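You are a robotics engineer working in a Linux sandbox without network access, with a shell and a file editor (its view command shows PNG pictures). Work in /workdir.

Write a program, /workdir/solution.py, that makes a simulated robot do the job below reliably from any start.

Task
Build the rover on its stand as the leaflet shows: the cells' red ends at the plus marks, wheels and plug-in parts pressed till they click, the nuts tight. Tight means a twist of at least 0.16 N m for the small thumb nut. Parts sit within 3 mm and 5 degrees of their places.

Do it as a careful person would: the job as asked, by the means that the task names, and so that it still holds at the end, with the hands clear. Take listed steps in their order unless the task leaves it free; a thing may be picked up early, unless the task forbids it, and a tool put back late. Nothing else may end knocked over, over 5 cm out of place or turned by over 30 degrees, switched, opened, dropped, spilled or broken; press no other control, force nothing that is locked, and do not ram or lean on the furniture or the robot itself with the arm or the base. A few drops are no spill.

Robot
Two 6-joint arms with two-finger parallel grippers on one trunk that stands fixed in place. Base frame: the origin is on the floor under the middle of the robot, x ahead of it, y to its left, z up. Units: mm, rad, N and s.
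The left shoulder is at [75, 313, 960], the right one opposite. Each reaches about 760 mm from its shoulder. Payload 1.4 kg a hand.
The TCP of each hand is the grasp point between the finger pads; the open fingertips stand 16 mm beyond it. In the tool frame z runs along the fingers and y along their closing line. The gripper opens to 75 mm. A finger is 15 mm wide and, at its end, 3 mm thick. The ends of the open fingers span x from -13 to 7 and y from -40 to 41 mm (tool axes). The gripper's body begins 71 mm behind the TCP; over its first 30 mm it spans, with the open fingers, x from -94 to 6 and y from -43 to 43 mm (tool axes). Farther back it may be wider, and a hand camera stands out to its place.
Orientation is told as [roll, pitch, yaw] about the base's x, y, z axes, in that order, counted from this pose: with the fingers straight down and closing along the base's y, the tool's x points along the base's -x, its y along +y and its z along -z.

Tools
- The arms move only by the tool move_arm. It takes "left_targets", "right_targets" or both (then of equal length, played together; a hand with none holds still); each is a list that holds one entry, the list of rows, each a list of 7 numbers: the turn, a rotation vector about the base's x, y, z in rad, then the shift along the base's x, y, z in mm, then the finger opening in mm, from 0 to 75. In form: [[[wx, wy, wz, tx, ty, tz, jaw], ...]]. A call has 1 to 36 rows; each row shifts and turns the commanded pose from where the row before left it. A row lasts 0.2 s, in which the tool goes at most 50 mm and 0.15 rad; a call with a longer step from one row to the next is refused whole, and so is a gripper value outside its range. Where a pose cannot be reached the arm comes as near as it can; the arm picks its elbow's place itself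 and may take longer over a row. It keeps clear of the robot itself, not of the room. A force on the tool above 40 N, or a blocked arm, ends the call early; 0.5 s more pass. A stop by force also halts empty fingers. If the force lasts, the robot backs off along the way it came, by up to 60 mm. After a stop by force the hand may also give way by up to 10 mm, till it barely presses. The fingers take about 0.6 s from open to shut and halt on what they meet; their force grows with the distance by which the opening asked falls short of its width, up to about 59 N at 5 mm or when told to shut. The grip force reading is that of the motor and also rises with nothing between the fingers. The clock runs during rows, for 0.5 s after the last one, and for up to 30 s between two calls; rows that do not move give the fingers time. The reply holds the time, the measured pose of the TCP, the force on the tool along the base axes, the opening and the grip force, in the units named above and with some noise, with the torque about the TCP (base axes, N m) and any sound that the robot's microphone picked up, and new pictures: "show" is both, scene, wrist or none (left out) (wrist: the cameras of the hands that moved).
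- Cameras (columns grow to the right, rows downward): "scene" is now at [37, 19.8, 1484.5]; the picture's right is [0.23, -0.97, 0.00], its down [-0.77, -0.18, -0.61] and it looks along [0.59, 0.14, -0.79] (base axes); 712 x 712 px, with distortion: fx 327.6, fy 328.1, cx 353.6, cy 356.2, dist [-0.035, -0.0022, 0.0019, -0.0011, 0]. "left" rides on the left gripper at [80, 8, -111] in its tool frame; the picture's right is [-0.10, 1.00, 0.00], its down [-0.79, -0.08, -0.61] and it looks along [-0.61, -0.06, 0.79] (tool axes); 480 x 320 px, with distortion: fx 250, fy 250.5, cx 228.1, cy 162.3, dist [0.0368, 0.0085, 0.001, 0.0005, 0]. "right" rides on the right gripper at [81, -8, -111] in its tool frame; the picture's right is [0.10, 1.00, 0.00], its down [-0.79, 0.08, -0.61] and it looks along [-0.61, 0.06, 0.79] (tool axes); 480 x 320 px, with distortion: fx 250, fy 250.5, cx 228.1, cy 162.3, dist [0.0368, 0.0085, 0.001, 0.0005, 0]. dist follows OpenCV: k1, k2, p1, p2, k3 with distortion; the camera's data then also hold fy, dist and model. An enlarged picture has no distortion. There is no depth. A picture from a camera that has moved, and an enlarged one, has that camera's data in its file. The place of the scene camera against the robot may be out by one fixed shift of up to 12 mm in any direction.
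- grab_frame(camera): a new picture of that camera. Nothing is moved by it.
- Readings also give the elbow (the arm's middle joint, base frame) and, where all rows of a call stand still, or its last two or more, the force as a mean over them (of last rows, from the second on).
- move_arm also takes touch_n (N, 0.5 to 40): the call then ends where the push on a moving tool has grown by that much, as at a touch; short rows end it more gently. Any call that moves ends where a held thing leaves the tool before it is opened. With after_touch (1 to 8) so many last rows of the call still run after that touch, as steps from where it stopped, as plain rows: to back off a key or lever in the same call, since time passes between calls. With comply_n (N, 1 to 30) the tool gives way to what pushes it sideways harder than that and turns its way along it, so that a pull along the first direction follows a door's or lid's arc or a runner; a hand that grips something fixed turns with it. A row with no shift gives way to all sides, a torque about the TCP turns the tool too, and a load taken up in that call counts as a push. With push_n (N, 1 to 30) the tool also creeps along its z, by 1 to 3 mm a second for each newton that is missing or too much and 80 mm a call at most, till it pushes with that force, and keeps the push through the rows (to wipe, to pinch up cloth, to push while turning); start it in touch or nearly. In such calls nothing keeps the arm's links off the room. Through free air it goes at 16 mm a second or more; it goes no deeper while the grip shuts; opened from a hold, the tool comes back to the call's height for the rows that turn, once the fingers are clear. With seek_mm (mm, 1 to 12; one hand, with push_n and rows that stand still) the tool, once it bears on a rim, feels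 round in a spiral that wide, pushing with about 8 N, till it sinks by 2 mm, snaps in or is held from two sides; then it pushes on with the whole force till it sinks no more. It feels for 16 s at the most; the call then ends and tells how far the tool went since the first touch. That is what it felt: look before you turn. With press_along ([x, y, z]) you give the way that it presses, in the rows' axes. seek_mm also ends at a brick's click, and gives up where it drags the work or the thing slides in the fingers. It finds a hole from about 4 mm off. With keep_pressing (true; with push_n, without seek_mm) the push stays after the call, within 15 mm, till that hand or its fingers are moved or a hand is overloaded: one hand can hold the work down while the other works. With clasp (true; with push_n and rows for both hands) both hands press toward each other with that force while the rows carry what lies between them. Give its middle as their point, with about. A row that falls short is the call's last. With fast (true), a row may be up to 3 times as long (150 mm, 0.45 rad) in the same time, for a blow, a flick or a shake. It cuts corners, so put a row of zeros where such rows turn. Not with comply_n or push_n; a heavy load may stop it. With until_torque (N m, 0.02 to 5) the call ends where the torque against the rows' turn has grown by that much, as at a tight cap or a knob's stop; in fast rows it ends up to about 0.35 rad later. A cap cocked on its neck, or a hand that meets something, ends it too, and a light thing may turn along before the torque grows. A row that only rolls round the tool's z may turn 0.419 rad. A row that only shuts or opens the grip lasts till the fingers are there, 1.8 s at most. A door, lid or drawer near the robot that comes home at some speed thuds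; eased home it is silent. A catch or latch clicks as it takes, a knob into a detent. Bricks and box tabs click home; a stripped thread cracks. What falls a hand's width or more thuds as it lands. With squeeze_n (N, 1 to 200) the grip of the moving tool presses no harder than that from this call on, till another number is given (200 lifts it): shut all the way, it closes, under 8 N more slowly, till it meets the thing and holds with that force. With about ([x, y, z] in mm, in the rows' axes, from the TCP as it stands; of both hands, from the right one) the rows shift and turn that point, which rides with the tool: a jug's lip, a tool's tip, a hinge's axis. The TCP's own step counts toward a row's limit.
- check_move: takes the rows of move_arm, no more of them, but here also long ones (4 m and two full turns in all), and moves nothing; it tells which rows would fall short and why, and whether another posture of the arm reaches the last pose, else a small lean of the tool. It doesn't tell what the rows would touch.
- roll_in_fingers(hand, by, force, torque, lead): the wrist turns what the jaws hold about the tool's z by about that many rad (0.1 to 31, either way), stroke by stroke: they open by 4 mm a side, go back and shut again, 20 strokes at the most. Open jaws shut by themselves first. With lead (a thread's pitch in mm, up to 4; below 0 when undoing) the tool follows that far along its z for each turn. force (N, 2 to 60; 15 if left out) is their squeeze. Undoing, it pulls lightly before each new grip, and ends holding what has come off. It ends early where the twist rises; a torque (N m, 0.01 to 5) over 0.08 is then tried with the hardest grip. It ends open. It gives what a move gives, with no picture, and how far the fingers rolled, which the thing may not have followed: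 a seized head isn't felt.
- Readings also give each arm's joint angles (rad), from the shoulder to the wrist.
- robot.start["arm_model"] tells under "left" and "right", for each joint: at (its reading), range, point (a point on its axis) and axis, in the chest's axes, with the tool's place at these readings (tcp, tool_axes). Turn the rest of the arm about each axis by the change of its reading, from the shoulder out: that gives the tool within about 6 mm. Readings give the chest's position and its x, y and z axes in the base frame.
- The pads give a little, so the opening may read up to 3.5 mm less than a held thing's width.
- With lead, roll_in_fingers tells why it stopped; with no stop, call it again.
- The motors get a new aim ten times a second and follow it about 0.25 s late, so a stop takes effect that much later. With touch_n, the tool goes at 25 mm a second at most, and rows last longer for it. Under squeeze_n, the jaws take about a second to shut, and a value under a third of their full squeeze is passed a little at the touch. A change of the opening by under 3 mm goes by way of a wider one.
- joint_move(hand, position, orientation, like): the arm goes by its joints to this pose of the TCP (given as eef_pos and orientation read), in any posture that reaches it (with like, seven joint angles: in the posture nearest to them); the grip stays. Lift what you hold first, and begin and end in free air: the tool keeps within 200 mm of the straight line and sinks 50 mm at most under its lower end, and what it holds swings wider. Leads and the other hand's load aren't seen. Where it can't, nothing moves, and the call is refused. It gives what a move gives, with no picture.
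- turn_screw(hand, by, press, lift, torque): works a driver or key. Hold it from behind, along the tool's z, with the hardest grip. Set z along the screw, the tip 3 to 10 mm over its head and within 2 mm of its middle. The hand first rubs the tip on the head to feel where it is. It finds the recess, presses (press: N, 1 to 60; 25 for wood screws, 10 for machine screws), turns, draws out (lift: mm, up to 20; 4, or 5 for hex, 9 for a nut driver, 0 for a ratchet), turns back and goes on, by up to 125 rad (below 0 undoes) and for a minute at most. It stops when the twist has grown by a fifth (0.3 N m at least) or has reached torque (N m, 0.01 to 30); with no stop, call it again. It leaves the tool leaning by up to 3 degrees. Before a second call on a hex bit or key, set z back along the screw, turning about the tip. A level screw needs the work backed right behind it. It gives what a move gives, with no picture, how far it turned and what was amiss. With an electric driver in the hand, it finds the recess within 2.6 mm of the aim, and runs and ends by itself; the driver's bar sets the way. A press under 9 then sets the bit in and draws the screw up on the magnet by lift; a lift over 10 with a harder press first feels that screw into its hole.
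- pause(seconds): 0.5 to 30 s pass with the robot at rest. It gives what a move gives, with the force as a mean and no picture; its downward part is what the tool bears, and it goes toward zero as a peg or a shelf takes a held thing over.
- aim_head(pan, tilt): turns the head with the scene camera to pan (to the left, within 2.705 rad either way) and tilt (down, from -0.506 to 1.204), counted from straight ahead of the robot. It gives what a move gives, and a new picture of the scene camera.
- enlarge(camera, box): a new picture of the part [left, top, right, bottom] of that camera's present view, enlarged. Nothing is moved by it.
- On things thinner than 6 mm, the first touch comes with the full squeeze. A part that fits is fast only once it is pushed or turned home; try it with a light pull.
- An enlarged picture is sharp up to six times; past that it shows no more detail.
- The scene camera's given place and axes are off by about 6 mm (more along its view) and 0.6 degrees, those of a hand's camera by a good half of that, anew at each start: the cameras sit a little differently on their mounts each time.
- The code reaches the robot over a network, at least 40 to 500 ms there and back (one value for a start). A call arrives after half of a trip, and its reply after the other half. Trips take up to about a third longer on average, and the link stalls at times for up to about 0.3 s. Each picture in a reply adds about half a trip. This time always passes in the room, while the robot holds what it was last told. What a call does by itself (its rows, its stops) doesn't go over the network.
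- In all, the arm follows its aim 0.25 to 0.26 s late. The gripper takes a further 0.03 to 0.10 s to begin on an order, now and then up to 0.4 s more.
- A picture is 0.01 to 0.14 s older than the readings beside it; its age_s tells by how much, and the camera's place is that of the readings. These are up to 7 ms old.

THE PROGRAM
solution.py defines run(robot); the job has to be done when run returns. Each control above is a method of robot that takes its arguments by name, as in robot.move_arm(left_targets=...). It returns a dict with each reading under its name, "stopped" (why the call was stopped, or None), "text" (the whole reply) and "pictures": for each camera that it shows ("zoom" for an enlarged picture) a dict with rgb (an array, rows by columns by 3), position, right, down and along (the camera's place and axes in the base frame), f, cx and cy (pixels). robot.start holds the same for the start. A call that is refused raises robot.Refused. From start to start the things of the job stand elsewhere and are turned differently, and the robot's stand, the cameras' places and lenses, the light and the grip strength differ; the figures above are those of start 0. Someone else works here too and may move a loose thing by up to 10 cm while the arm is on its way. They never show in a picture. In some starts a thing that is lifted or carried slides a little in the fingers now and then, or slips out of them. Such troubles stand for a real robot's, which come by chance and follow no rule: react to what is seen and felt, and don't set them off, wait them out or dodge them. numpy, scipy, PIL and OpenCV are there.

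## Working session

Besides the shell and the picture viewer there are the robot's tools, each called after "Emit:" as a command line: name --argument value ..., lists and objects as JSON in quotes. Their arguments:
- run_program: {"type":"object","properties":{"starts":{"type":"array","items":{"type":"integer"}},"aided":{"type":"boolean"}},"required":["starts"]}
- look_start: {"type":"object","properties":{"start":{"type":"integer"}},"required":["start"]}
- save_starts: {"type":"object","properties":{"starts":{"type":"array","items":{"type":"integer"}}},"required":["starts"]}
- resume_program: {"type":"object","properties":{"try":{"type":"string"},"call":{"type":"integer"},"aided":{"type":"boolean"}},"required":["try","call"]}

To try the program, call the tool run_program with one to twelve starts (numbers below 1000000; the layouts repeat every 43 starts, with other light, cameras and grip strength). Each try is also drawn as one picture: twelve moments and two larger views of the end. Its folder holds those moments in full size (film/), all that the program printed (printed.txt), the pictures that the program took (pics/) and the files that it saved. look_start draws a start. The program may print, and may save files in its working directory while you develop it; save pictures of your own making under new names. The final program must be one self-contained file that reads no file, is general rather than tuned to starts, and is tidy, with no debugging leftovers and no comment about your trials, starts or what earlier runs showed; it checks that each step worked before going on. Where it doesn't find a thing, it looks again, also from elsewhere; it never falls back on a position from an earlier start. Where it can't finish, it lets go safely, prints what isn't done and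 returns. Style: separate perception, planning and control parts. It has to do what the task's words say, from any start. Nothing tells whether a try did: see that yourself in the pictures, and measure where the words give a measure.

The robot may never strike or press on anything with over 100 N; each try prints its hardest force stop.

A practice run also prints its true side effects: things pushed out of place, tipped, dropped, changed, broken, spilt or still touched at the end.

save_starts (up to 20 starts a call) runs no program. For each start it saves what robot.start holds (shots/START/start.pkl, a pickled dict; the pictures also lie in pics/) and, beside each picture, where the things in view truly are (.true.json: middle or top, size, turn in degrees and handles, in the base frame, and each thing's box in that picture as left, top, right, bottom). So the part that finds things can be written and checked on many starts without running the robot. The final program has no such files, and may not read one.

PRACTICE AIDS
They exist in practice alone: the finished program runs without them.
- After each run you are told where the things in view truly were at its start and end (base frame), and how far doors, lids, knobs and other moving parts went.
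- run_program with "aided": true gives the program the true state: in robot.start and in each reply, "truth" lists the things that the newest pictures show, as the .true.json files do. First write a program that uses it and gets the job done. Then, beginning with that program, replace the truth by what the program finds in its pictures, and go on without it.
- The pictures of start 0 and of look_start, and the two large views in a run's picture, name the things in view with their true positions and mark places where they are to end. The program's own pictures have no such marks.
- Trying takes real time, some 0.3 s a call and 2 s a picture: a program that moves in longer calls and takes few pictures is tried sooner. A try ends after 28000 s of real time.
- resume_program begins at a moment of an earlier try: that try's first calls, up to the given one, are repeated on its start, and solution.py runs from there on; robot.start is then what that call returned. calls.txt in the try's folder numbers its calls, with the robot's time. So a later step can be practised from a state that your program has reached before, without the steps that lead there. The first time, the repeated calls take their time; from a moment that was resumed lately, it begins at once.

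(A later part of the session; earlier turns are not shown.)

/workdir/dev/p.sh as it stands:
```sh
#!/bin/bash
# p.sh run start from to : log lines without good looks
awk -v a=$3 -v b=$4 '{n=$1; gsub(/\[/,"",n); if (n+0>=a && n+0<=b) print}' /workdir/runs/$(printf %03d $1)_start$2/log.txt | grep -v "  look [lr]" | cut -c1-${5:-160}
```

View /workdir/runs/021_start1/film.png

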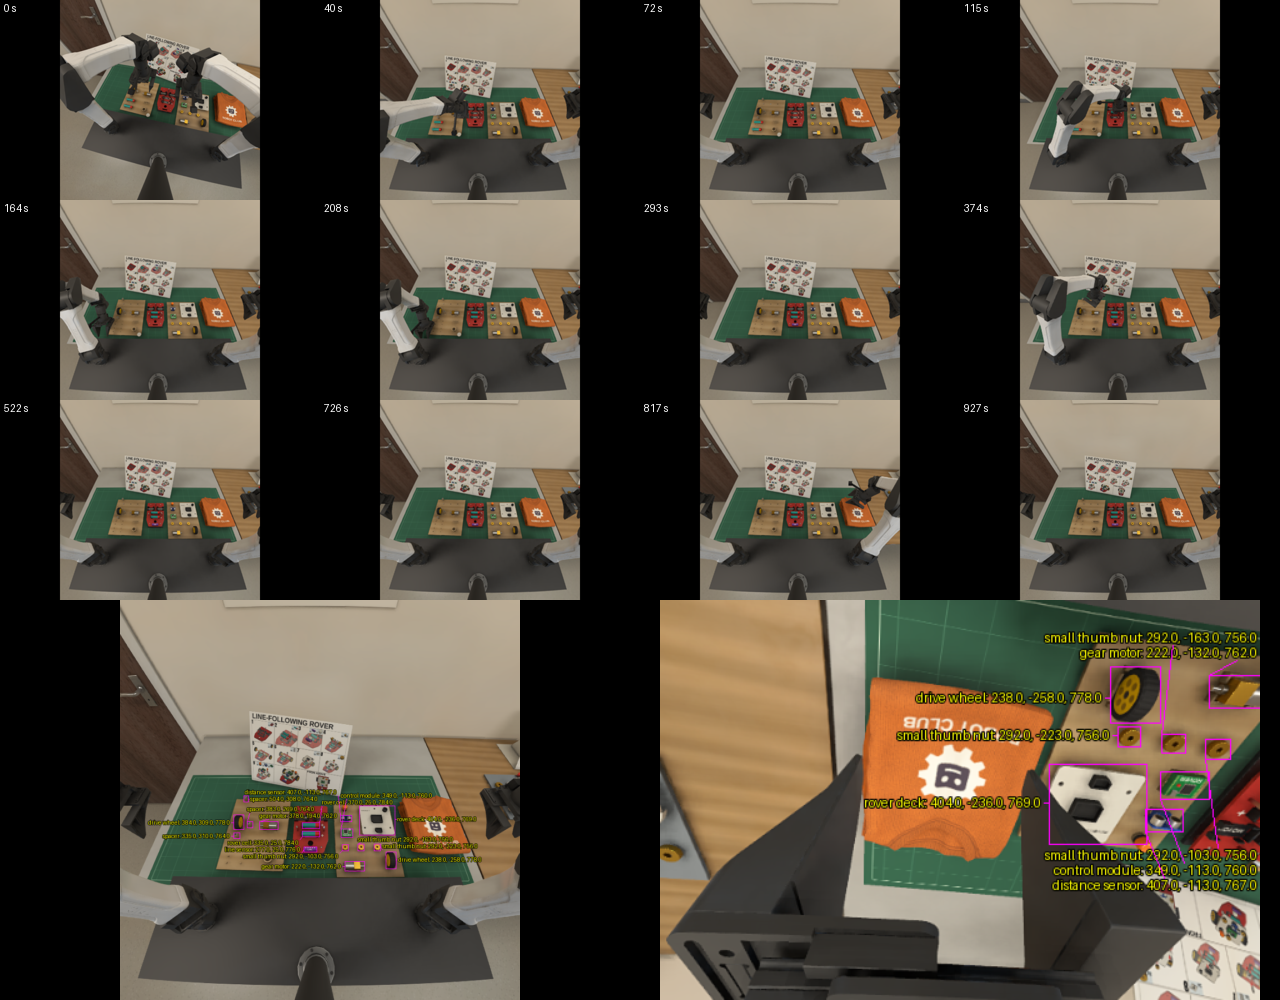

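```bash
cd /workdir; sed -n '/^21[5-9] /,/^232 /p' runs/021_start1/trace.txt | cut -c1-220; cat dev/replay.py | head -50; ls runs/021_start1/pics | sed -n '100,135p' | tr '\n' ' '
```

```text
216 t277.4 r rows 3 sum [-0.01, 0.01, 0.0, -0.96, -0.46, -23.95] jaw 39 pos [211.8, 134.1, 803.7] ori [0.005, 0.278, -0.715] F [2.5, 3.2, -0.1] w 38.5
219 t278.6 r rows 1 sum [0.01, -0.02, -0.0, 1.42, 3.06, 9.41] jaw 39 pos [213.5, 136.1, 807.8] ori [0.011, 0.276, -0.714] F [1.2, 2.8, -1.9] w 38.5
220 t279.4 r rows 1 sum [-0.0, -0.0, -0.0, -1.1, -0.8, -1.91] jaw 39 pos [213.3, 136.3, 807.6] ori [0.014, 0.278, -0.714] F [0.4, 2.0, -0.7] w 38.5
221 t280.2 r rows 1 sum [-0.01, 0.0, 0.0, -1.02, -1.12, -1.25] jaw 39 pos [211.7, 134.1, 805.4] ori [0.007, 0.269, -0.719] F [-1.8, -4.0, 0.3] w 38.5
222 t281.4 r rows 3 sum [-0.0, 0.01, 0.0, -4.24, 1.7, -15.57] jaw 39 pos [210.9, 136.2, 794.4] ori [0.007, 0.272, -0.721] F [0.5, 0.4, 0.0] w 38.5
223 t282.2 r rows 1 sum [0.01, -0.01, 0.01, 1.0, 2.62, 6.82] jaw 39 pos [208.6, 137.3, 794.9] ori [0.011, 0.272, -0.717] F [-0.2, -1.7, -0.2] w 38.5
224 t284.0 r rows 3 sum [0.0, 0.0, 0.0, 0.0, 0.0, 0.0] jaw 0 pos [209.2, 137.6, 795.6] ori [0.016, 0.274, -0.714] F [-0.3, 0.6, 0.1] w 24.6
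227 t286.8 r rows 5 sum [0.01, -0.0, -0.0, 9.4, -0.64, 20.25] jaw 0 pos [216.5, 138.4, 815.5] ori [0.021, 0.274, -0.71] F [-0.7, 0.4, -0.1] w 0.2
228 t288.2 r rows 4 sum [0.0, 0.0, 0.0, 0.0, 0.0, 0.0] jaw 0 pos [216.5, 138.4, 815.6] ori [0.021, 0.274, -0.71] F [0.3, 1.0, 0.6] w 0.2
229 t293.4 r rows 23 sum [-0.18, -0.28, 0.68, 11.27, -618.21, 205.74] jaw 0 pos [233.5, -479.8, 1020.6] ori [-0.003, -0.007, -0.002] F [0.6, -0.5, -0.5] w 0.2
240 t298.3 l rows 10 sum [-0.13, 0.35, 0.49, 47.23, -248.59, -160.84] jaw 75 pos [278.4, 233.2, 860.7] ori [-0.026, 0.337, 0.515] F [0.7, 0.2, 0.8] w 74.8
242 t305.0 l rows 29 sum [0.08, -0.17, -2.63, 2.78, -216.21, -1.12] jaw 75 pos [280.2, 16.0, 859.6] ori [-0.036, 0.267, -2.117] F [-1.0, 0.6, 0.9] w 74.8
244 t308.6 l rows 9 sum [-0.02, -0.03, 0.0, 181.26, 201.28, 1.67] jaw 75 pos [460.1, 218.1, 856.9] ori [-0.019, 0.272, -2.112] F [1.8, 0.0, 0.8] w 74.8
246 t311.5 l rows 5 sum [-0.02, 0.01, -0.53, -6.31, -206.68, -5.03] jaw 75 pos [455.8, 13.2, 859.3] ori [-0.003, 0.262, -2.637] F [-2.9, 2.9, -0.7] w 74.8
248 t319.3 l rows 27 sum [-1.24, -0.41, 2.34, 6.17, -54.95, -27.35] jaw 75 pos [459.5, -44.7, 832.3] ori [-0.019, -0.572, -0.009] F [0.2, -0.5, 0.3] w 74.8
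251 t325.8 l rows 26 sum [-0.01, 0.58, 0.09, -230.77, 522.1, 189.72] jaw 75 pos [230.7, 478.8, 1019.4] ori [-0.004, 0.004, -0.003] F [-1.4, 0.5, -0.5] w 74.8
262 t330.7 l rows 10 sum [-0.11, 0.34, 0.5, 46.81, -244.26, -156.47] jaw 75 pos [277.7, 236.7, 860.2] ori [-0.019, 0.333, 0.519] F [1.3, -0.1, 0.1] w 74.8
264 t337.4 l rows 29 sum [0.08, -0.17, -2.63, 3.16, -219.31, -0.64] jaw 75 pos [279.6, 16.0, 861.0] ori [-0.037, 0.27, -2.119] F [2.2, -3.2, 0.1] w 74.8
266 t340.6 l rows 9 sum [-0.02, -0.03, 0.0, 181.55, 200.73, 1.14] jaw 75 pos [460.0, 216.8, 858.7] ori [-0.016, 0.267, -2.106] F [3.1, -1.8, 0.2] w 74.8
268 t343.8 l rows 5 sum [-0.01, 0.01, -0.53, -5.31, -203.55, -6.15] jaw 75 pos [455.7, 13.4, 856.0] ori [-0.005, 0.262, -2.634] F [1.6, -0.1, -1.0] w 74.8
270 t352.2 l rows 29 sum [-1.1, -0.33, 1.83, 13.06, -41.76, -18.74] jaw 75 pos [469.1, -28.2, 840.8] ori [0.302, -0.499, -0.616] F [0.0, -1.1, 1.3] w 74.8
273 t358.7 l rows 26 sum [-0.2, 0.53, 0.57, -240.73, 507.61, 179.76] jaw 75 pos [229.0, 479.8, 1017.5] ori [-0.007, 0.01, 0.0] F [0.5, -1.5, 1.0] w 74.8
284 t363.8 l rows 10 sum [-0.11, 0.34, 0.5, 48.46, -245.29, -155.34] jaw 75 pos [276.4, 235.9, 861.7] ori [-0.015, 0.332, 0.515] F [-0.2, 1.1, -0.1] w 74.8
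286 t370.6 l rows 29 sum [0.07, -0.16, -2.63, 4.59, -218.38, -1.76] jaw 75 pos [281.5, 15.2, 860.0] ori [-0.046, 0.27, -2.119] F [-1.2, 4.1, -0.8] w 74.8
288 t373.9 l rows 9 sum [-0.02, -0.03, 0.0, 179.74, 201.7, 1.26] jaw 75 pos [460.5, 217.5, 858.9] ori [-0.016, 0.269, -2.112] F [2.9, -2.1, -0.2] w 74.8
290 t377.1 l rows 5 sum [-0.01, 0.01, -0.53, -5.86, -204.57, -5.76] jaw 75 pos [455.5, 13.2, 856.2] ori [-0.005, 0.265, -2.637] F [-2.0, 1.7, 0.0] w 74.8
292 t382.8 l rows 17 sum [-1.04, -0.4, 1.86, 5.69, -75.1, -18.97] jaw 75 pos [462.9, -61.3, 835.6] ori [0.309, -0.492, -0.612] F [-3.6, 5.0, 0.3] w 74.8
295 t389.6 l rows 26 sum [-0.2, 0.53, 0.57, -233.23, 542.02, 184.58] jaw 75 pos [227.8, 477.9, 1021.6] ori [-0.007, 0.004, -0.004] F [-2.6, -1.2, -1.6] w 74.8
306 t394.5 l rows 10 sum [-0.11, 0.34, 0.5, 49.03, -244.24, -158.82] jaw 75 pos [278.4, 234.3, 860.5] ori [-0.017, 0.333, 0.519] F [-0.1, 1.1, 1.9] w 74.8
308 t401.3 l rows 29 sum [0.08, -0.16, -2.63, 2.57, -217.04, -0.83] jaw 75 pos [280.1, 18.4, 861.7] ori [-0.039, 0.271, -2.115] F [-1.6, 3.2, 1.1] w 74.8
310 t404.6 l rows 9 sum [-0.02, -0.03, 0.0, 181.37, 199.21, -0.48] jaw 75 pos [458.3, 217.1, 858.2] ori [-0.016, 0.271, -2.115] F [2.9, -1.4, 0.6] w 74.8
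312 t407.8 l rows 5 sum [-0.01, 0.01, -0.53, -4.35, -205.27, -5.21] jaw 75 pos [454.9, 15.0, 857.3] ori [-0.005, 0.261, -2.628] F [-2.5, 2.4, -0.4] w 74.8
314 t415.4 l rows 27 sum [-1.02, -0.41, 1.85, 7.06, -76.32, -19.81] jaw 75 pos [463.3, -65.2, 836.3] ori [0.304, -0.497, -0.618] F [0.1, -1.0, 1.3] w 74.8
317 t417.7 l rows 6 sum [-0.0, -0.0, -0.0, -2.54, -4.94, 22.71] jaw 75 pos [460.4, -69.3, 854.8] ori [0.304, -0.49, -0.62] F [-1.1, 1.6, -0.5] w 74.8
318 t423.9 l rows 27 sum [-0.19, 0.53, 0.57, -230.77, 549.99, 161.68] jaw 75 pos [229.9, 479.7, 1020.0] ori [-0.007, 0.01, 0.004] F [-0.9, 0.1, -0.4] w 74.8
329 t428.9 l rows 10 sum [-0.11, 0.33, 0.49, 46.35, -246.71, -156.89] jaw 75 pos [276.3, 235.7, 864.8] ori [-0.016, 0.333, 0.51] F [-0.1, 0.7, 0.5] w 74.8
331 t435.8 l rows 29 sum [0.07, -0.16, -2.62, 4.48, -218.16, -4.59] jaw 75 pos [281.0, 15.2, 859.4] ori [-0.037, 0.265, -2.113] F [-1.1, 4.1, 0.2] w 74.8
333 t439.2 l rows 9 sum [-0.01, -0.03, -0.0, 180.22, 201.55, 1.98] jaw 75 pos [461.4, 217.9, 854.6] ori [-0.02, 0.269, -2.11] F [0.7, -0.8, -1.3] w 74.8
335 t442.0 l rows 5 sum [-0.01, 0.01, -0.53, -6.81, -204.71, -2.58] jaw 75 pos [455.2, 12.4, 860.1] ori [-0.004, 0.267, -2.632] F [-2.8, 2.9, -1.3] w 74.8
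337 t448.6 l rows 23 sum [-1.33, -0.34, 2.29, 15.11, -109.92, -26.96] jaw 75 pos [470.1, -98.7, 832.5] ori [-0.012, -0.578, -0.011] F [-4.6, 5.6, 0.8] w 74.8
340 t455.7 l rows 29 sum [-0.01, 0.58, 0.09, -240.03, 579.65, 189.1] jaw 75 pos [229.2, 482.0, 1018.5] ori [-0.005, 0.008, -0.007] F [0.4, -0.8, 0.2] w 74.8
351 t460.9 l rows 10 sum [-0.11, 0.34, 0.5, 45.97, -249.33, -156.9] jaw 75 pos [276.7, 235.0, 864.1] ori [-0.014, 0.335, 0.524] F [0.8, 0.4, 1.7] w 74.8
353 t467.6 l rows 29 sum [0.07, -0.16, -2.63, 4.07, -217.42, -4.06] jaw 75 pos [279.0, 15.1, 860.3] ori [-0.037, 0.272, -2.119] F [0.4, 0.1, -0.5] w 74.8
355 t470.9 l rows 9 sum [-0.02, -0.02, 0.01, 182.06, 201.61, 0.69] jaw 75 pos [459.5, 216.7, 855.9] ori [-0.019, 0.271, -2.112] F [1.5, -1.4, 0.8] w 74.8
357 t474.0 l rows 5 sum [-0.01, 0.01, -0.53, -5.46, -203.82, -4.0] jaw 75 pos [457.7, 14.1, 855.6] ori [-0.005, 0.262, -2.63] F [-3.0, 2.1, -0.4] w 74.8
359 t480.7 l rows 23 sum [-1.32, -0.34, 2.29, 12.08, -108.46, -22.19] jaw 75 pos [468.6, -95.2, 835.3] ori [-0.007, -0.573, -0.016] F [-4.6, 4.6, -0.7] w 74.8
362 t487.8 l rows 29 sum [-0.01, 0.58, 0.1, -238.44, 576.36, 186.54] jaw 75 pos [227.9, 480.6, 1019.2] ori [-0.009, 0.01, -0.002] F [-1.0, -1.4, -1.0] w 74.8
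373 t492.8 l rows 10 sum [-0.11, 0.34, 0.5, 47.25, -248.2, -157.43] jaw 75 pos [276.4, 235.3, 863.6] ori [-0.009, 0.333, 0.52] F [2.2, -0.2, -0.9] w 74.8
375 t499.7 l rows 29 sum [0.07, -0.16, -2.63, 4.49, -217.36, -3.43] jaw 75 pos [280.4, 16.5, 860.6] ori [-0.042, 0.27, -2.115] F [-1.1, 4.1, -0.4] w 74.8
377 t503.1 l rows 9 sum [-0.02, -0.03, 0.0, 180.83, 200.53, 0.65] jaw 75 pos [460.5, 217.6, 857.5] ori [-0.017, 0.265, -2.107] F [3.3, -1.7, -1.0] w 74.8
379 t506.3 l rows 5 sum [-0.01, 0.01, -0.53, -5.99, -204.51, -4.95] jaw 75 pos [457.8, 12.4, 857.7] ori [-0.003, 0.267, -2.639] F [3.4, -3.9, -0.4] w 74.8
381 t510.6 l rows 13 sum [0.01, 0.02, 1.59, -168.45, 412.41, 5.35] jaw 75 pos [285.0, 425.6, 859.2] ori [-0.021, 0.293, -1.057] F [3.4, 0.0, -0.7] w 74.8
383 t514.3 l rows 14 sum [-0.14, -0.27, 1.05, -55.85, 53.54, 162.15] jaw 75 pos [231.4, 480.2, 1019.7] ori [-0.002, -0.007, -0.003] F [-1.2, -0.8, -1.3] w 74.8
384 t517.7 r rows 14 sum [0.24, 0.32, -1.07, 43.31, 304.59, -157.29] jaw 75 pos [270.7, -176.9, 864.9] ori [-0.016, 0.312, -1.11] F [0.1, -0.2, 0.7] w 75.0
386 t521.7 r rows 14 sum [-0.25, -0.32, 1.08, -41.11, -304.69, 159.41] jaw 75 pos [232.3, -480.3, 1020.7] ori [0.009, -0.002, 0.003] F [0.0, 0.3, -2.0] w 75.0
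387 t525.9 l rows 18 sum [0.23, 0.24, -1.58, 236.48, -61.15, -166.23] jaw 75 pos [464.6, 419.1, 857.5] ori [-0.017, 0.274, -1.585] F [-0.1, -0.4, 1.0] w 74.8
389 t530.5 l rows 18 sum [-0.23, -0.22, 1.58, -237.53, 60.1, 165.43] jaw 75 pos [231.7, 479.5, 1020.6] ori [0.005, -0.002, 0.002] F [1.8, 0.8, 1.3] w 74.8
390 t534.5 r rows 17 sum [0.37, 0.25, -1.59, 223.29, 306.02, -160.52] jaw 75 pos [452.4, -175.3, 865.2] ori [-0.012, 0.309, -1.623] F [0.3, -0.5, 0.5] w 75.0
392 t539.2 r rows 16 sum [-0.24, 0.11, 2.08, -176.41, -204.49, 4.66] jaw 75 pos [278.8, -377.8, 866.3] ori [-0.021, 0.292, 0.457] F [-0.9, 0.9, -0.2] w 75.0
394 t547.0 r rows 34 sum [0.24, -0.22, -2.61, 179.32, -1.34, -3.25] jaw 75 pos [454.1, -379.2, 865.1] ori [-0.005, 0.306, -2.155] F [-1.9, 0.7, -0.7] w 75.0
396 t551.5 r rows 18 sum [-0.48, -0.08, 2.12, -226.51, -100.36, 159.04] jaw 75 pos [230.3, -479.4, 1020.6] ori [0.003, 0.0, 0.003] F [0.6, 0.4, 0.1] w 75.0
417 t558.8 l rows 10 sum [-0.13, 0.35, 0.49, 45.98, -246.45, -160.88] jaw 75 pos [276.8, 233.1, 863.8] ori [-0.03, 0.34, 0.508] F [1.7, 0.8, 0.3] w 74.8
419 t565.5 l rows 29 sum [0.08, -0.18, -2.62, 4.11, -215.45, -3.74] jaw 75 pos [278.9, 16.3, 858.2] ori [-0.045, 0.271, -2.117] F [-0.6, 1.1, 1.2] w 74.8
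421 t568.9 l rows 9 sum [-0.02, -0.03, 0.0, 182.38, 200.38, 2.48] jaw 75 pos [460.5, 216.2, 856.9] ori [-0.01, 0.271, -2.108] F [1.1, -0.6, 0.3] w 74.8
423 t572.1 l rows 5 sum [-0.01, 0.02, -0.53, -6.21, -203.32, -4.52] jaw 75 pos [457.4, 11.9, 856.3] ori [-0.01, 0.262, -2.634] F [-3.9, 4.5, -0.7] w 74.8
425 t582.0 l rows 36 sum [-1.33, -0.44, 2.25, 11.56, -59.99, 31.98] jaw 75 pos [466.6, -48.6, 884.5] ori [-0.04, -0.639, -0.059] F [0.9, -1.1, -0.1] w 74.8
426 t583.2 l rows 3 sum [0.03, 0.08, 0.06, -6.58, 3.89, -57.61] jaw 75 pos [461.1, -44.1, 831.9] ori [-0.012, -0.571, -0.01] F [-0.5, -1.1, 1.0] w 74.8
429 t589.7 l rows 26 sum [-0.02, 0.58, 0.09, -232.07, 521.91, 190.13] jaw 75 pos [229.2, 479.0, 1020.6] ori [-0.005, 0.003, -0.003] F [-1.3, -0.7, -0.6] w 74.8
440 t594.9 l rows 10 sum [-0.11, 0.34, 0.5, 48.68, -243.69, -157.66] jaw 75 pos [278.2, 236.5, 861.7] ori [-0.021, 0.333, 0.517] F [-1.2, 0.6, 0.1] w 74.8
442 t601.6 l rows 29 sum [0.08, -0.17, -2.63, 2.63, -218.81, -1.75] jaw 75 pos [281.0, 15.3, 860.6] ori [-0.037, 0.27, -2.11] F [-0.1, 0.1, -0.2] w 74.8
444 t605.0 l rows 9 sum [-0.02, -0.03, -0.0, 180.52, 201.41, 0.59] jaw 75 pos [459.9, 217.3, 856.7] ori [-0.021, 0.267, -2.108] F [0.9, -0.3, 0.5] w 74.8
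446 t608.1 l rows 5 sum [-0.01, 0.01, -0.53, -5.49, -204.02, -4.46] jaw 75 pos [453.3, 14.4, 857.0] ori [-0.004, 0.265, -2.639] F [-3.9, 4.0, -0.3] w 74.8
448 t616.6 l rows 29 sum [-1.03, -0.4, 1.85, 7.51, -77.67, -20.3] jaw 75 pos [462.9, -64.9, 838.8] ori [0.302, -0.501, -0.611] F [3.2, -3.6, 0.2] w 74.8
451 t618.9 l rows 6 sum [-0.0, -0.0, 0.0, -2.54, -4.67, 22.74] jaw 75 pos [460.7, -68.7, 857.3] ori [0.302, -0.494, -0.614] F [-0.1, 0.8, -1.3] w 74.8
452 t625.1 l rows 27 sum [-0.19, 0.53, 0.57, -230.76, 549.44, 159.48] jaw 75 pos [228.6, 480.2, 1019.8] ori [-0.003, 0.005, -0.002] F [0.3, -2.0, -0.1] w 74.8
463 t630.0 l rows 10 sum [-0.11, 0.34, 0.49, 47.36, -247.76, -155.98] jaw 75 pos [277.9, 234.1, 862.3] ori [-0.019, 0.335, 0.513] F [1.5, 0.0, 0.6] w 74.8
465 t636.8 l rows 29 sum [0.08, -0.17, -2.62, 3.23, -215.96, -2.44] jaw 75 pos [279.5, 17.2, 859.7] ori [-0.042, 0.278, -2.117] F [-1.2, 2.2, -0.9] w 74.8
467 t640.2 l rows 9 sum [-0.03, -0.03, 0.0, 182.02, 199.91, 1.47] jaw 75 pos [460.8, 217.6, 858.7] ori [-0.017, 0.263, -2.107] F [4.1, -2.3, 0.2] w 74.8
469 t643.6 l rows 5 sum [-0.01, 0.01, -0.53, -6.25, -204.25, -5.76] jaw 75 pos [456.8, 14.5, 854.4] ori [-0.002, 0.265, -2.641] F [3.7, -3.6, -0.4] w 74.8
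471 t652.7 l rows 33 sum [-1.11, -0.32, 1.83, 12.78, -45.65, -16.57] jaw 75 pos [468.5, -33.5, 840.2] ori [0.304, -0.496, -0.611] F [-4.2, 4.3, -0.3] w 74.8
474 t656.1 l rows 11 sum [0.0, 0.01, -0.0, -2.59, -3.62, 114.9] jaw 75 pos [467.0, -37.3, 954.8] ori [0.303, -0.498, -0.611] F [-4.0, 3.3, -1.8] w 74.8
475 t660.9 l rows 21 sum [-0.13, 0.51, 0.58, -238.57, 515.7, 69.19] jaw 75 pos [230.0, 479.3, 1022.0] ori [0.0, -0.003, 0.002] F [0.3, -0.1, -0.3] w 74.8
486 t666.0 l rows 10 sum [-0.13, 0.36, 0.49, 47.93, -244.16, -162.22] jaw 75 pos [275.5, 234.8, 861.6] ori [-0.025, 0.338, 0.511] F [0.5, 1.0, 1.3] w 74.8
488 t672.7 l rows 29 sum [0.08, -0.18, -2.62, 5.31, -216.87, -1.74] jaw 75 pos [280.5, 18.6, 859.2] ori [-0.037, 0.276, -2.112] F [0.6, -0.4, 0.9] w 74.8
490 t676.0 l rows 9 sum [-0.02, -0.02, 0.0, 181.52, 198.68, 1.77] jaw 75 pos [461.9, 214.5, 858.2] ori [-0.017, 0.265, -2.108] F [2.9, -2.6, -0.1] w 74.8
492 t679.2 l rows 5 sum [-0.01, 0.01, -0.53, -7.0, -202.01, -5.49] jaw 75 pos [456.0, 13.2, 856.4] ori [0.0, 0.261, -2.639] F [-1.9, 3.1, -0.5] w 74.8
494 t687.2 l rows 29 sum [-1.02, -0.4, 1.86, 6.54, -75.3, -19.02] jaw 75 pos [462.9, -62.0, 838.4] ori [0.3, -0.496, -0.611] F [2.5, -3.8, 0.4] w 74.8
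497 t693.6 l rows 26 sum [-0.19, 0.53, 0.57, -233.37, 542.67, 182.04] jaw 75 pos [228.2, 481.4, 1019.6] ori [-0.004, 0.012, -0.005] F [1.2, 1.1, 0.6] w 74.8
508 t698.5 l rows 10 sum [-0.11, 0.34, 0.5, 48.3, -248.07, -156.31] jaw 75 pos [277.6, 234.4, 864.3] ori [-0.016, 0.337, 0.518] F [-0.7, 0.1, 1.3] w 74.8
510 t705.2 l rows 29 sum [0.07, -0.17, -2.63, 3.18, -216.33, -4.36] jaw 75 pos [279.8, 17.1, 858.3] ori [-0.042, 0.274, -2.121] F [0.7, 0.2, 0.9] w 74.8
512 t708.5 l rows 9 sum [-0.02, -0.03, 0.01, 181.71, 199.52, 2.54] jaw 75 pos [460.5, 213.7, 856.7] ori [-0.009, 0.269, -2.105] F [3.3, -2.1, -0.4] w 74.8
514 t711.4 l rows 5 sum [-0.01, 0.02, -0.53, -6.3, -201.18, -4.19] jaw 75 pos [456.9, 12.9, 858.3] ori [-0.005, 0.265, -2.639] F [0.2, 0.0, 0.1] w 74.8
516 t718.6 l rows 25 sum [-1.4, -0.25, 2.26, 15.84, -104.54, -24.84] jaw 75 pos [474.5, -89.0, 834.9] ori [-0.019, -0.574, -0.007] F [2.7, -5.3, 0.7] w 74.8
519 t725.7 l rows 29 sum [-0.0, 0.57, 0.09, -244.02, 569.45, 187.3] jaw 75 pos [226.1, 480.0, 1018.7] ori [-0.007, 0.005, 0.0] F [0.6, -0.7, 1.3] w 74.8
530 t730.7 l rows 10 sum [-0.11, 0.34, 0.5, 50.57, -245.68, -156.5] jaw 75 pos [279.5, 235.8, 863.1] ori [-0.023, 0.337, 0.51] F [0.2, 0.1, 0.3] w 74.8
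532 t737.4 l rows 29 sum [0.08, -0.17, -2.62, 1.49, -217.9, -3.1] jaw 75 pos [279.3, 16.5, 860.0] ori [-0.038, 0.269, -2.11] F [0.2, -1.2, 0.3] w 74.8
534 t740.7 l rows 9 sum [-0.02, -0.03, -0.0, 182.05, 200.29, 1.5] jaw 75 pos [459.5, 216.5, 857.8] ori [-0.01, 0.269, -2.107] F [2.3, -1.1, 0.8] w 74.8
536 t743.7 l rows 5 sum [-0.01, 0.01, -0.53, -5.3, -203.86, -5.14] jaw 75 pos [455.8, 13.3, 855.4] ori [-0.014, 0.263, -2.644] F [-3.3, 4.4, -0.3] w 74.8
538 t750.5 l rows 23 sum [-1.33, -0.34, 2.3, 11.98, -107.98, -23.39] jaw 75 pos [467.9, -95.2, 835.2] ori [-0.015, -0.582, -0.009] F [4.3, -4.4, 0.2] w 74.8
541 t757.6 l rows 29 sum [-0.01, 0.58, 0.1, -237.65, 576.4, 186.78] jaw 75 pos [228.2, 481.1, 1017.8] ori [-0.004, 0.014, 0.002] F [-1.4, -1.5, -2.2] w 74.8
552 t762.5 l rows 10 sum [-0.11, 0.33, 0.5, 47.61, -248.06, -155.22] jaw 75 pos [281.6, 236.2, 864.4] ori [-0.021, 0.33, 0.506] F [-1.4, 0.6, 1.1] w 74.8
554 t769.3 l rows 29 sum [0.08, -0.16, -2.62, -0.01, -218.23, -4.3] jaw 75 pos [277.8, 15.1, 860.1] ori [-0.033, 0.272, -2.116] F [-0.7, 0.7, 0.7] w 74.8
556 t772.7 l rows 10 sum [-0.02, -0.02, 0.0, 183.36, 201.4, 0.88] jaw 75 pos [460.6, 216.5, 856.6] ori [-0.016, 0.265, -2.105] F [1.9, -1.1, -0.6] w 74.8
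558 t775.8 l rows 5 sum [-0.01, 0.01, -0.53, -6.29, -203.68, -4.18] jaw 75 pos [454.0, 13.6, 857.4] ori [-0.005, 0.271, -2.643] F [3.0, -1.9, 0.8] w 74.8
560 t780.0 l rows 13 sum [0.01, 0.02, 1.59, -166.9, 408.86, 4.49] jaw 75 pos [288.1, 422.1, 857.3] ori [-0.03, 0.284, -1.061] F [2.0, -0.4, -0.8] w 74.8
562 t783.8 l rows 14 sum [-0.13, -0.27, 1.05, -58.45, 57.21, 164.08] jaw 75 pos [230.2, 479.5, 1021.5] ori [0.004, 0.002, -0.004] F [0.2, 0.0, -0.7] w 74.8
563 t787.2 r rows 14 sum [0.24, 0.32, -1.08, 45.04, 303.26, -158.64] jaw 75 pos [273.4, -178.3, 865.5] ori [-0.014, 0.316, -1.106] F [3.3, -0.9, -0.8] w 75.0
565 t791.3 r rows 14 sum [-0.25, -0.32, 1.07, -43.55, -303.28, 158.88] jaw 75 pos [231.4, -481.6, 1022.6] ori [0.007, -0.01, 0.002] F [-0.8, 0.6, -1.1] w 75.0
566 t795.5 l rows 18 sum [0.22, 0.24, -1.58, 237.38, -60.73, -167.59] jaw 75 pos [465.6, 418.1, 856.8] ori [-0.016, 0.274, -1.581] F [1.2, 0.6, 0.0] w 74.8
568 t800.0 l rows 18 sum [-0.23, -0.22, 1.58, -238.38, 61.0, 166.03] jaw 75 pos [229.3, 480.6, 1019.3] ori [-0.004, 0.005, -0.002] F [2.3, 1.7, 1.8] w 74.8
569 t804.1 r rows 17 sum [0.38, 0.26, -1.59, 223.95, 306.53, -161.34] jaw 75 pos [454.8, -176.0, 864.7] ori [-0.003, 0.307, -1.63] F [4.1, -0.6, -0.1] w 75.0
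571 t808.9 r rows 16 sum [-0.25, 0.12, 2.08, -178.24, -203.54, 5.3] jaw 75 pos [278.7, -376.3, 866.0] ori [-0.021, 0.293, 0.463] F [3.6, 0.9, -1.2] w 75.0
573 t816.7 r rows 34 sum [0.24, -0.22, -2.61, 179.46, -3.44, -2.37] jaw 75 pos [453.3, -380.0, 864.8] ori [-0.007, 0.307, -2.152] F [-0.3, 1.3, 0.5] w 75.0
575 t821.0 r rows 17 sum [-0.48, -0.09, 2.12, -225.78, -99.56, 159.26] jaw 75 pos [231.7, -480.2, 1022.7] ori [0.002, 0.002, -0.002] F [-0.4, 0.7, -2.6] w 75.0
596 t828.2 l rows 10 sum [-0.12, 0.35, 0.49, 48.08, -247.35, -159.78] jaw 75 pos [277.8, 233.6, 863.7] ori [-0.022, 0.333, 0.511] F [1.0, 0.8, 0.4] w 74.8
598 t834.9 l rows 29 sum [0.08, -0.16, -2.62, 3.0, -215.85, -3.54] jaw 75 pos [279.6, 16.9, 859.7] ori [-0.045, 0.272, -2.121] F [0.3, 0.4, -0.1] w 74.8
600 t838.5 l rows 9 sum [-0.02, -0.03, 0.01, 182.05, 199.74, 1.4] jaw 75 pos [460.8, 216.1, 856.7] ori [-0.011, 0.265, -2.101] F [0.3, -0.5, -0.3] w 74.8
602 t841.7 l rows 5 sum [-0.0, 0.01, -0.54, -6.92, -203.69, -4.34] jaw 75 pos [455.2, 14.6, 858.3] ori [-0.009, 0.263, -2.641] F [-2.9, 3.3, 0.0] w 74.8
604 t848.3 l rows 20 sum [-0.31, -0.06, 2.64, -225.46, 465.15, 165.85] jaw 75 pos [230.9, 477.3, 1021.7] ori [0.01, -0.002, -0.002] F [0.5, -1.0, -0.2] w 74.8
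605 t854.5 r rows 27 sum [-0.37, -0.49, 0.97, 234.49, 397.37, -181.05] jaw 75 pos [464.5, -83.4, 844.0] ori [-0.524, -0.335, 1.075] F [1.0, 0.2, 0.6] w 75.0
608 t861.0 r rows 26 sum [0.42, 0.49, -0.96, -233.82, -397.36, 177.07] jaw 75 pos [229.2, -478.6, 1020.6] ori [0.005, 0.007, 0.0] F [0.1, 1.5, -0.2] w 75.0
619 t865.9 l rows 10 sum [-0.13, 0.36, 0.49, 46.65, -242.78, -162.36] jaw 75 pos [276.3, 236.4, 861.1] ori [-0.024, 0.344, 0.52] F [0.4, 0.1, 1.1] w 74.8
621 t872.6 l rows 29 sum [0.07, -0.18, -2.63, 4.36, -218.23, -1.29] jaw 75 pos [279.9, 15.8, 859.5] ori [-0.042, 0.274, -2.115] F [-2.0, 2.3, 0.6] w 74.8
623 t875.9 l rows 9 sum [-0.02, -0.03, 0.0, 182.02, 201.46, 1.35] jaw 75 pos [461.6, 217.1, 856.4] ori [-0.016, 0.27, -2.108] F [2.3, -1.4, -1.0] w 74.8
625 t878.9 l rows 5 sum [-0.01, 0.01, -0.53, -7.2, -204.21, -3.77] jaw 75 pos [456.8, 13.0, 856.0] ori [-0.009, 0.263, -2.634] F [-3.4, 5.0, 0.0] w 74.8
627 t888.6 l rows 36 sum [-1.33, -0.44, 2.25, 12.03, -60.48, 32.18] jaw 75 pos [465.1, -47.3, 883.0] ori [-0.031, -0.632, -0.063] F [-3.2, 3.4, -1.5] w 74.8
628 t889.8 l rows 3 sum [0.03, 0.08, 0.06, -6.53, 3.84, -57.55] jaw 75 pos [460.4, -42.6, 832.5] ori [-0.004, -0.569, -0.014] F [-4.1, 3.7, -0.5] w 74.8
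631 t896.3 l rows 26 sum [-0.02, 0.57, 0.09, -231.45, 520.54, 189.53] jaw 75 pos [230.0, 478.6, 1020.2] ori [-0.009, 0.003, -0.002] F [-0.3, -1.2, 0.0] w 74.8
642 t901.3 l rows 10 sum [-0.11, 0.35, 0.5, 47.85, -243.63, -157.42] jaw 75 pos [278.2, 235.8, 866.3] ori [-0.014, 0.33, 0.524] F [-0.3, 0.7, 2.4] w 74.8
644 t908.1 l rows 29 sum [0.08, -0.16, -2.63, 2.56, -217.98, -5.94] jaw 75 pos [280.6, 16.9, 855.0] ori [-0.045, 0.276, -2.119] F [-0.6, 1.0, 0.0] w 74.8
646 t911.4 l rows 9 sum [-0.03, -0.03, 0.0, 181.15, 199.86, 5.53] jaw 75 pos [460.1, 216.7, 860.4] ori [-0.012, 0.27, -2.112] F [2.9, -1.7, -0.6] w 74.8
648 t914.5 l rows 5 sum [-0.01, 0.01, -0.53, -5.82, -203.26, -7.13] jaw 75 pos [453.7, 14.4, 854.6] ori [-0.007, 0.262, -2.634] F [-4.2, 5.1, -0.6] w 74.8
650 t920.0 l rows 17 sum [-1.03, -0.4, 1.86, 7.69, -76.59, -17.89] jaw 75 pos [461.3, -62.7, 838.7] ori [0.3, -0.496, -0.614] F [-4.5, 4.4, -0.2] w 74.8
653 t926.7 l rows 27 sum [-0.19, 0.53, 0.57, -231.85, 543.33, 181.79] jaw 75 pos [231.2, 479.8, 1018.6] ori [-0.005, 0.007, 0.0] F [0.4, -1.3, 0.4] w 74.8
"""Offline access to a run's looks: python3 dev/replay.py RUN n1 n2 ... draws tmp/ov.png"""
import sys,os,pickle,json,glob; sys.path[:0]=['/workdir/dev','/workdir/src']
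from h_work import *
import rig
from rig import fmt
from overlay import overlay
from mont import mont
np.set_printoptions(precision=2,suppress=True,linewidth=160)
def quiet(f=lambda *a:print(' ',*map(fmt,a))):
    for m in list(sys.modules.values()):
        if getattr(m,'__file__',None) and m.__file__.startswith('/workdir/src'): m.note=f
quiet()
KINDS={s.kind.name:s.kind for s in STEPS}; SEATS={s.name:s for s in STEPS}
def rdir(run): a,b=run.split('/'); return f'/workdir/runs/{int(a):03d}_start{b}'
def records(run):
    f=open(rdir(run)+'/looks.pkl','rb'); out=[]
    while True:
        try: out.append(pickle.load(f))
        except EOFError: return out
def picture(run,k):
    f=sorted(glob.glob(f'{rdir(run)}/pics/*.png'),key=lambda f:int(os.path.basename(f).split('_')[0]))[k-1]; p=json.load(open(f[:-3]+'json')); p['rgb']=cv2.imread(f)[...,::-1]; return p
def bench_of(s):
    b=Bench(s['chassis']); b.front=s['front']; b.trays=[Body(TRAYS[k].shape,T) for k,T in s['trays']]
    b.obstacles=[Body(Shape([Solid(p,WHITE)]),np.eye(4),weight=0) for p in s['obstacles']]
    for k,T,seat,level,rough in s['parts']:
        p=Part(KINDS[k],T,level,rough); p.seat=SEATS.get(seat); b.parts.append(p)
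    return b
class R:
    def __init__(s,run): s.start=pickle.load(open(f"/workdir/shots/{run.split('/')[1]}/start.pkl" if os.path.exists(f"/workdir/shots/{run.split('/')[1]}") else '/workdir/shots/0/start.pkl','rb'))
def sight(run,n,recs=None):
    recs=recs or records(run); r=max((r for r in recs if r['what']=='look' and r['n']<=n),key=lambda r:r['n'])
    s=object.__new__(Sight); s.bench=bench_of(r['bench']); s.rec=r
    s.views=[View(picture(run,k)) for k in range(r['pic']-r['views']+1,r['pic']+1)]
    class A: width=r['width']; mount=r['mount']
    s.part=None if r['part'] is None else s.bench.parts[r['part']]; s.camera=r['camera']; s.hand=hand_bodies(A,inverse(r['mount']),True); s.sure=r['ok']
    later=min([x['n'] for x in recs if x['what']=='look' and x['n']>r['n']]+[1e9])
    s.fits=[x for x in recs if x['what']=='fit' and r['n']<=x['n']<later]
    return s
def planner(run,n):
    r=max((r for r in records(run) if r['what']=='plan' and r['n']<=n),key=lambda r:r['n']); b=bench_of(r['bench']); arms=[Arm(R(run),k) for k in('left','right')]
    for a,(q,mount,st,sh) in zip(arms,r['arms']): a.q,a.mount,a.calibration.state,a.shunned=q,mount,st,sh
    return Planner(b,arms),SEATS[r['seat']]
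def draw(s,plain=False):
    if s.fits: s.part.pose=max(s.fits,key=lambda f:f['support'])['pose']
    B=[Body(b.shape,b.pose,weight=b.weight) for b in s.bench.bodies()]+s.hand
    return [v.image if plain else overlay(v,s.camera,B,1,6) for v in s.views]
if __name__=='__main__':
    ims=[]; L=[]; run=None; plain=False; only=None
    for a in sys.argv[1:]:
        if '/' in a: run=a; recs=records(run)
112_zoom.png 114_left.json 114_left.png 115_zoom.json 115_zoom.png 121_left.json 121_left.png 122_zoom.json 122_zoom.png 127_left.json 127_left.png 128_zoom.json 128_zoom.png 130_left.json 130_left.png 131_zoom.json 131_zoom.png 139_left.json 139_left.png 140_zoom.json 140_zoom.png 142_left.json 142_left.png 143_zoom.json 143_zoom.png 148_left.json 148_left.png 149_zoom.json 149_zoom.png 151_zoom.json 151_zoom.png 152_zoom.json 152_zoom.png 153_zoom.json 153_zoom.png 154_zoom.json 
```

```bash
cd /workdir; python3 dev/replay.py 21/1 both plain 218 226
```

```text
(no output)
```

View /workdir/tmp/ov.png

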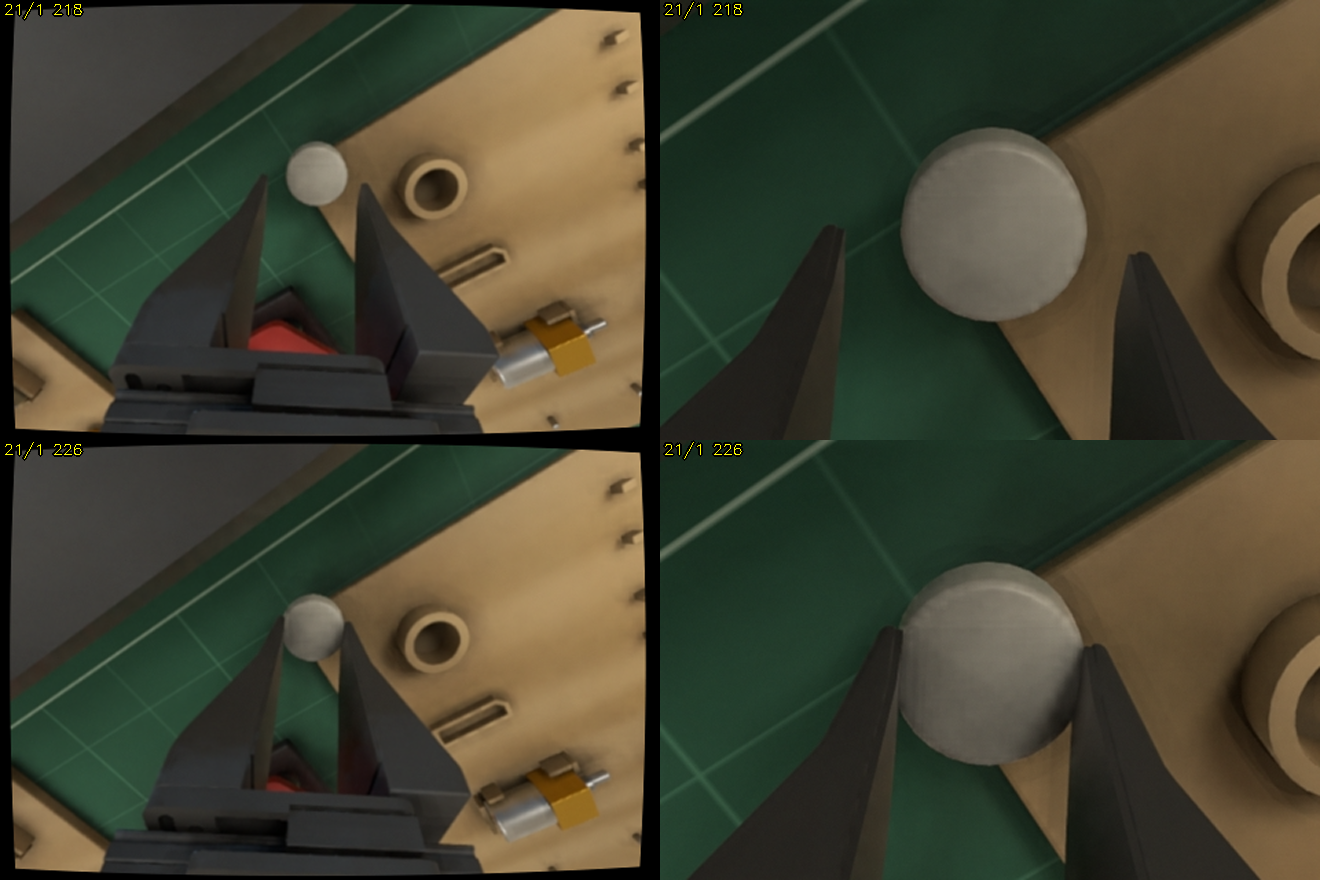

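```bash
cd /workdir; grep -n -i "thud" runs/021_start1/calls.txt | head; sed -n '226,231p' runs/021_start1/calls.txt | cut -c1-200; python3 dev/replay.py 21/1 wide plain 241 243 382 385; ls runs/021_start1/film
```

```text
226 284.2 s enlarge
227 286.8 s move_arm
228 288.2 s move_arm
229 293.4 s move_arm
230 293.5 s enlarge
231 293.7 s enlarge
00_0s.png
01_40s.png
02_72s.png
03_115s.png
04_164s.png
05_208s.png
06_293s.png
07_374s.png
08_522s.png
09_726s.png
10_817s.png
11_927s.png
```

View /workdir/tmp/ov.png

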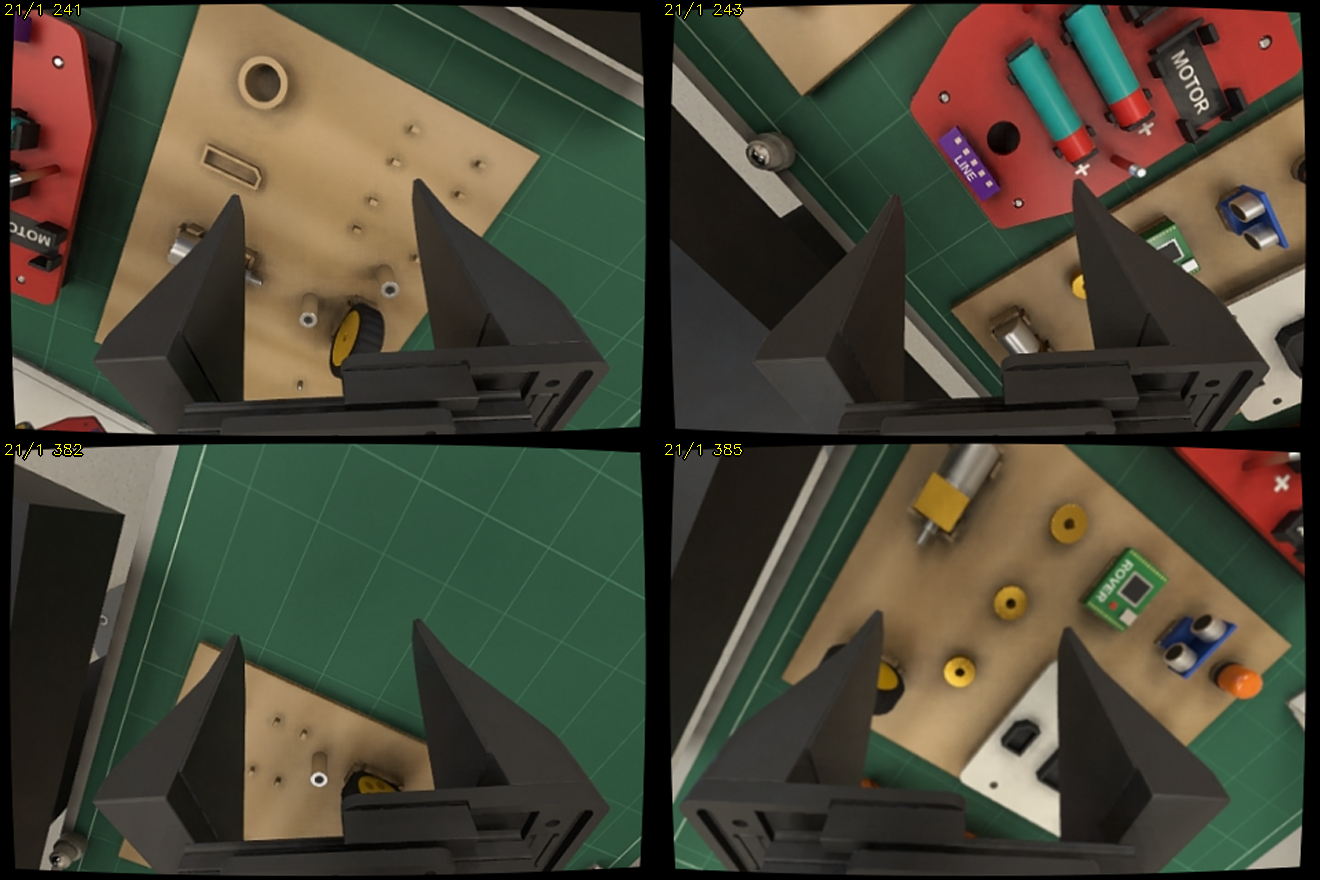

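```bash
cd /workdir; dev/p.sh 21 14 640 700 | cut -c1-150; echo; dev/p.sh 21 11 1005 1050 | cut -c1-150
```

```text
640 turned False 21.90 159.78 <0.1 -0.7 -0.0 | 1.8 -0.7 0.1> [2.0 -1.3 0.0]
643 nut [-0.0 -0.0 3.3] 0.84
644 turned False 21.90 159.97 <-0.1 -0.6 -0.0 | 1.1 -1.3 -0.2> [2.7 -1.6 0.0]
646 turned False 21.90 159.70 <-0.0 -0.1 -0.0 | 0.3 -0.4 0.3> [3.2 -2.2 0.0]
648 turned False 21.60 159.78 <0.0 0.2 -0.0 | -0.7 0.4 0.5> [3.3 -2.3 0.0]
650 turned False 21.90 159.95 <0.1 -0.4 -0.0 | 0.9 -0.8 -0.3> [3.0 -2.2 0.0]
653 nut [0.0 -0.1 1.7] 0.87
654 turned False 21.90 159.94 <0.1 -0.1 -0.0 | 0.1 -0.5 -0.7> [3.3 -2.5 0.0]
656 turned False 21.60 159.54 <0.3 -0.1 -0.0 | -0.7 0.1 -0.7> [3.4 -2.7 0.0]
658 turned False 21.60 159.53 <0.4 -0.1 -0.0 | -0.5 0.3 0.4> [3.1 -2.6 0.0]
660 turned False 21.80 158.99 <0.2 -0.3 -0.0 | 0.9 -0.2 -0.6> [2.9 -2.5 0.0]
663 nut [-0.1 -0.1 -0.1] 0.88
   [664 move_arm {'until_torque': 0.2}] stopped in row 17 (right hand): the held thing left the tool
664 turned False 0.00 103.28 <2.2 -3.3 -0.0 | 15.3 8.2 0.8> [3.3 -2.6 0.0]
668 nut [0.0 -0.1 -0.5] 0.94
668 !! right nut: the fingers have lost the nut
668 stroke right 1.09 140.00 0.00
671 nut [-0.1 -0.2 -0.1] 0.84
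674 nut [-0.0 -0.2 -0.1] 0.84
675 down <-0.1 0.1 0.1 | -0.4 0.4 -1.5>
   [677 move_arm {'until_torque': 0.2}] stopped in row 16 (right hand): the held thing left the tool
677 turned False 0.40 99.28 <2.0 -3.5 -0.0 | 16.2 8.5 1.7> [0.0 0.0 0.0]
681 nut [0.0 -0.2 -0.3] 0.94
681 !! right nut: the fingers have lost the nut
681 stroke right 1.13 135.00 0.00
684 nut [-0.1 -0.2 -0.1] 0.89
687 nut [0.0 -0.2 -0.0] 0.87
688 down <-0.1 0.3 -0.0 | 0.2 0.0 0.1>
   [689 move_arm {'until_torque': 0.2}] stopped in row 14 (right hand): the held thing left the tool
689 turned False 0.00 93.63 <2.1 -3.3 -0.0 | 15.4 11.0 0.1> [0.0 0.0 0.0]
693 nut [0.0 -0.1 -0.6] 0.96
693 !! right nut: the fingers have lost the nut
693 stroke right 1.14 135.00 0.00
696 nut [-0.0 -0.1 -0.2] 0.90
699 nut [-0.1 -0.1 -0.2] 0.88
700 down <-0.0 0.2 -0.0 | -0.2 -0.4 0.1>

1005 turned False 22.00 159.60 <0.2 -0.2 -0.0 | 1.1 -0.7 0.6> [-1.4 -4.5 0.0]
1007 turned False 21.90 159.61 <0.4 0.0 -0.0 | 0.3 0.3 -0.1> [-1.0 -4.8 0.0]
1009 turned False 22.00 159.21 <0.0 0.1 -0.0 | 0.1 -1.7 0.2> [-0.9 -4.7 0.0]
1011 turned False 21.70 159.99 <-0.4 -0.2 -0.0 | 0.2 -2.8 0.4> [-0.8 -5.4 0.0]
1014 nut [-0.2 0.1 -0.0] 0.84
1015 turned False 22.30 159.21 <0.2 0.0 -0.0 | 0.1 1.5 -0.4> [-0.7 -6.5 0.0]
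1017 turned False 21.70 159.64 <-0.4 -0.5 -0.0 | 0.1 -1.5 -0.4> [-0.7 -5.9 0.0]
   [1019 move_arm {'until_torque': 0.2}] stopped in row 23 (left hand): the held thing left the tool
1019 turned False 0.20 159.81 <-1.8 -0.9 -0.0 | 1.5 -11.5 -0.7> [-0.6 -6.5 0.0]
1023 nut [-0.2 -0.1 -0.5] 0.89
1023 !! right nut: the fingers have lost the nut
1023 stroke left 0.92 160.00 0.00
1026 nut [-0.0 0.1 -0.3] 0.90
1029 nut [0.0 0.1 -0.5] 0.94
1030 down <0.0 0.2 -0.1 | -0.7 0.2 2.1>
   [1033 move_arm {'until_torque': 0.2}] stopped in row 12 (left hand): the held thing left the tool
1033 turned False 0.10 76.40 <-1.3 -3.0 -0.0 | 15.6 -5.8 1.5> [0.0 0.0 0.0]
1037 nut [-0.0 0.0 -0.5] 0.95
1037 !! right nut: the fingers have lost the nut
1037 stroke left 0.92 160.00 0.00
1040 nut [-0.0 0.1 -0.3] 0.93
1043 nut [-0.1 0.1 -0.3] 0.95
1044 down <0.1 0.3 -0.2 | -0.3 -0.5 -0.7>
   [1045 move_arm {'until_torque': 0.2}] stopped in row 22 (left hand): the held thing left the tool
1045 turned False 1.50 160.65 <-3.1 -0.7 -0.1 | 0.5 -17.1 -0.9> [0.0 0.0 0.0]
1049 nut [-0.2 -0.1 -0.7] 0.94
1049 !! right nut: the fingers have lost the nut
1049 stroke left 0.92 160.00 0.00
```

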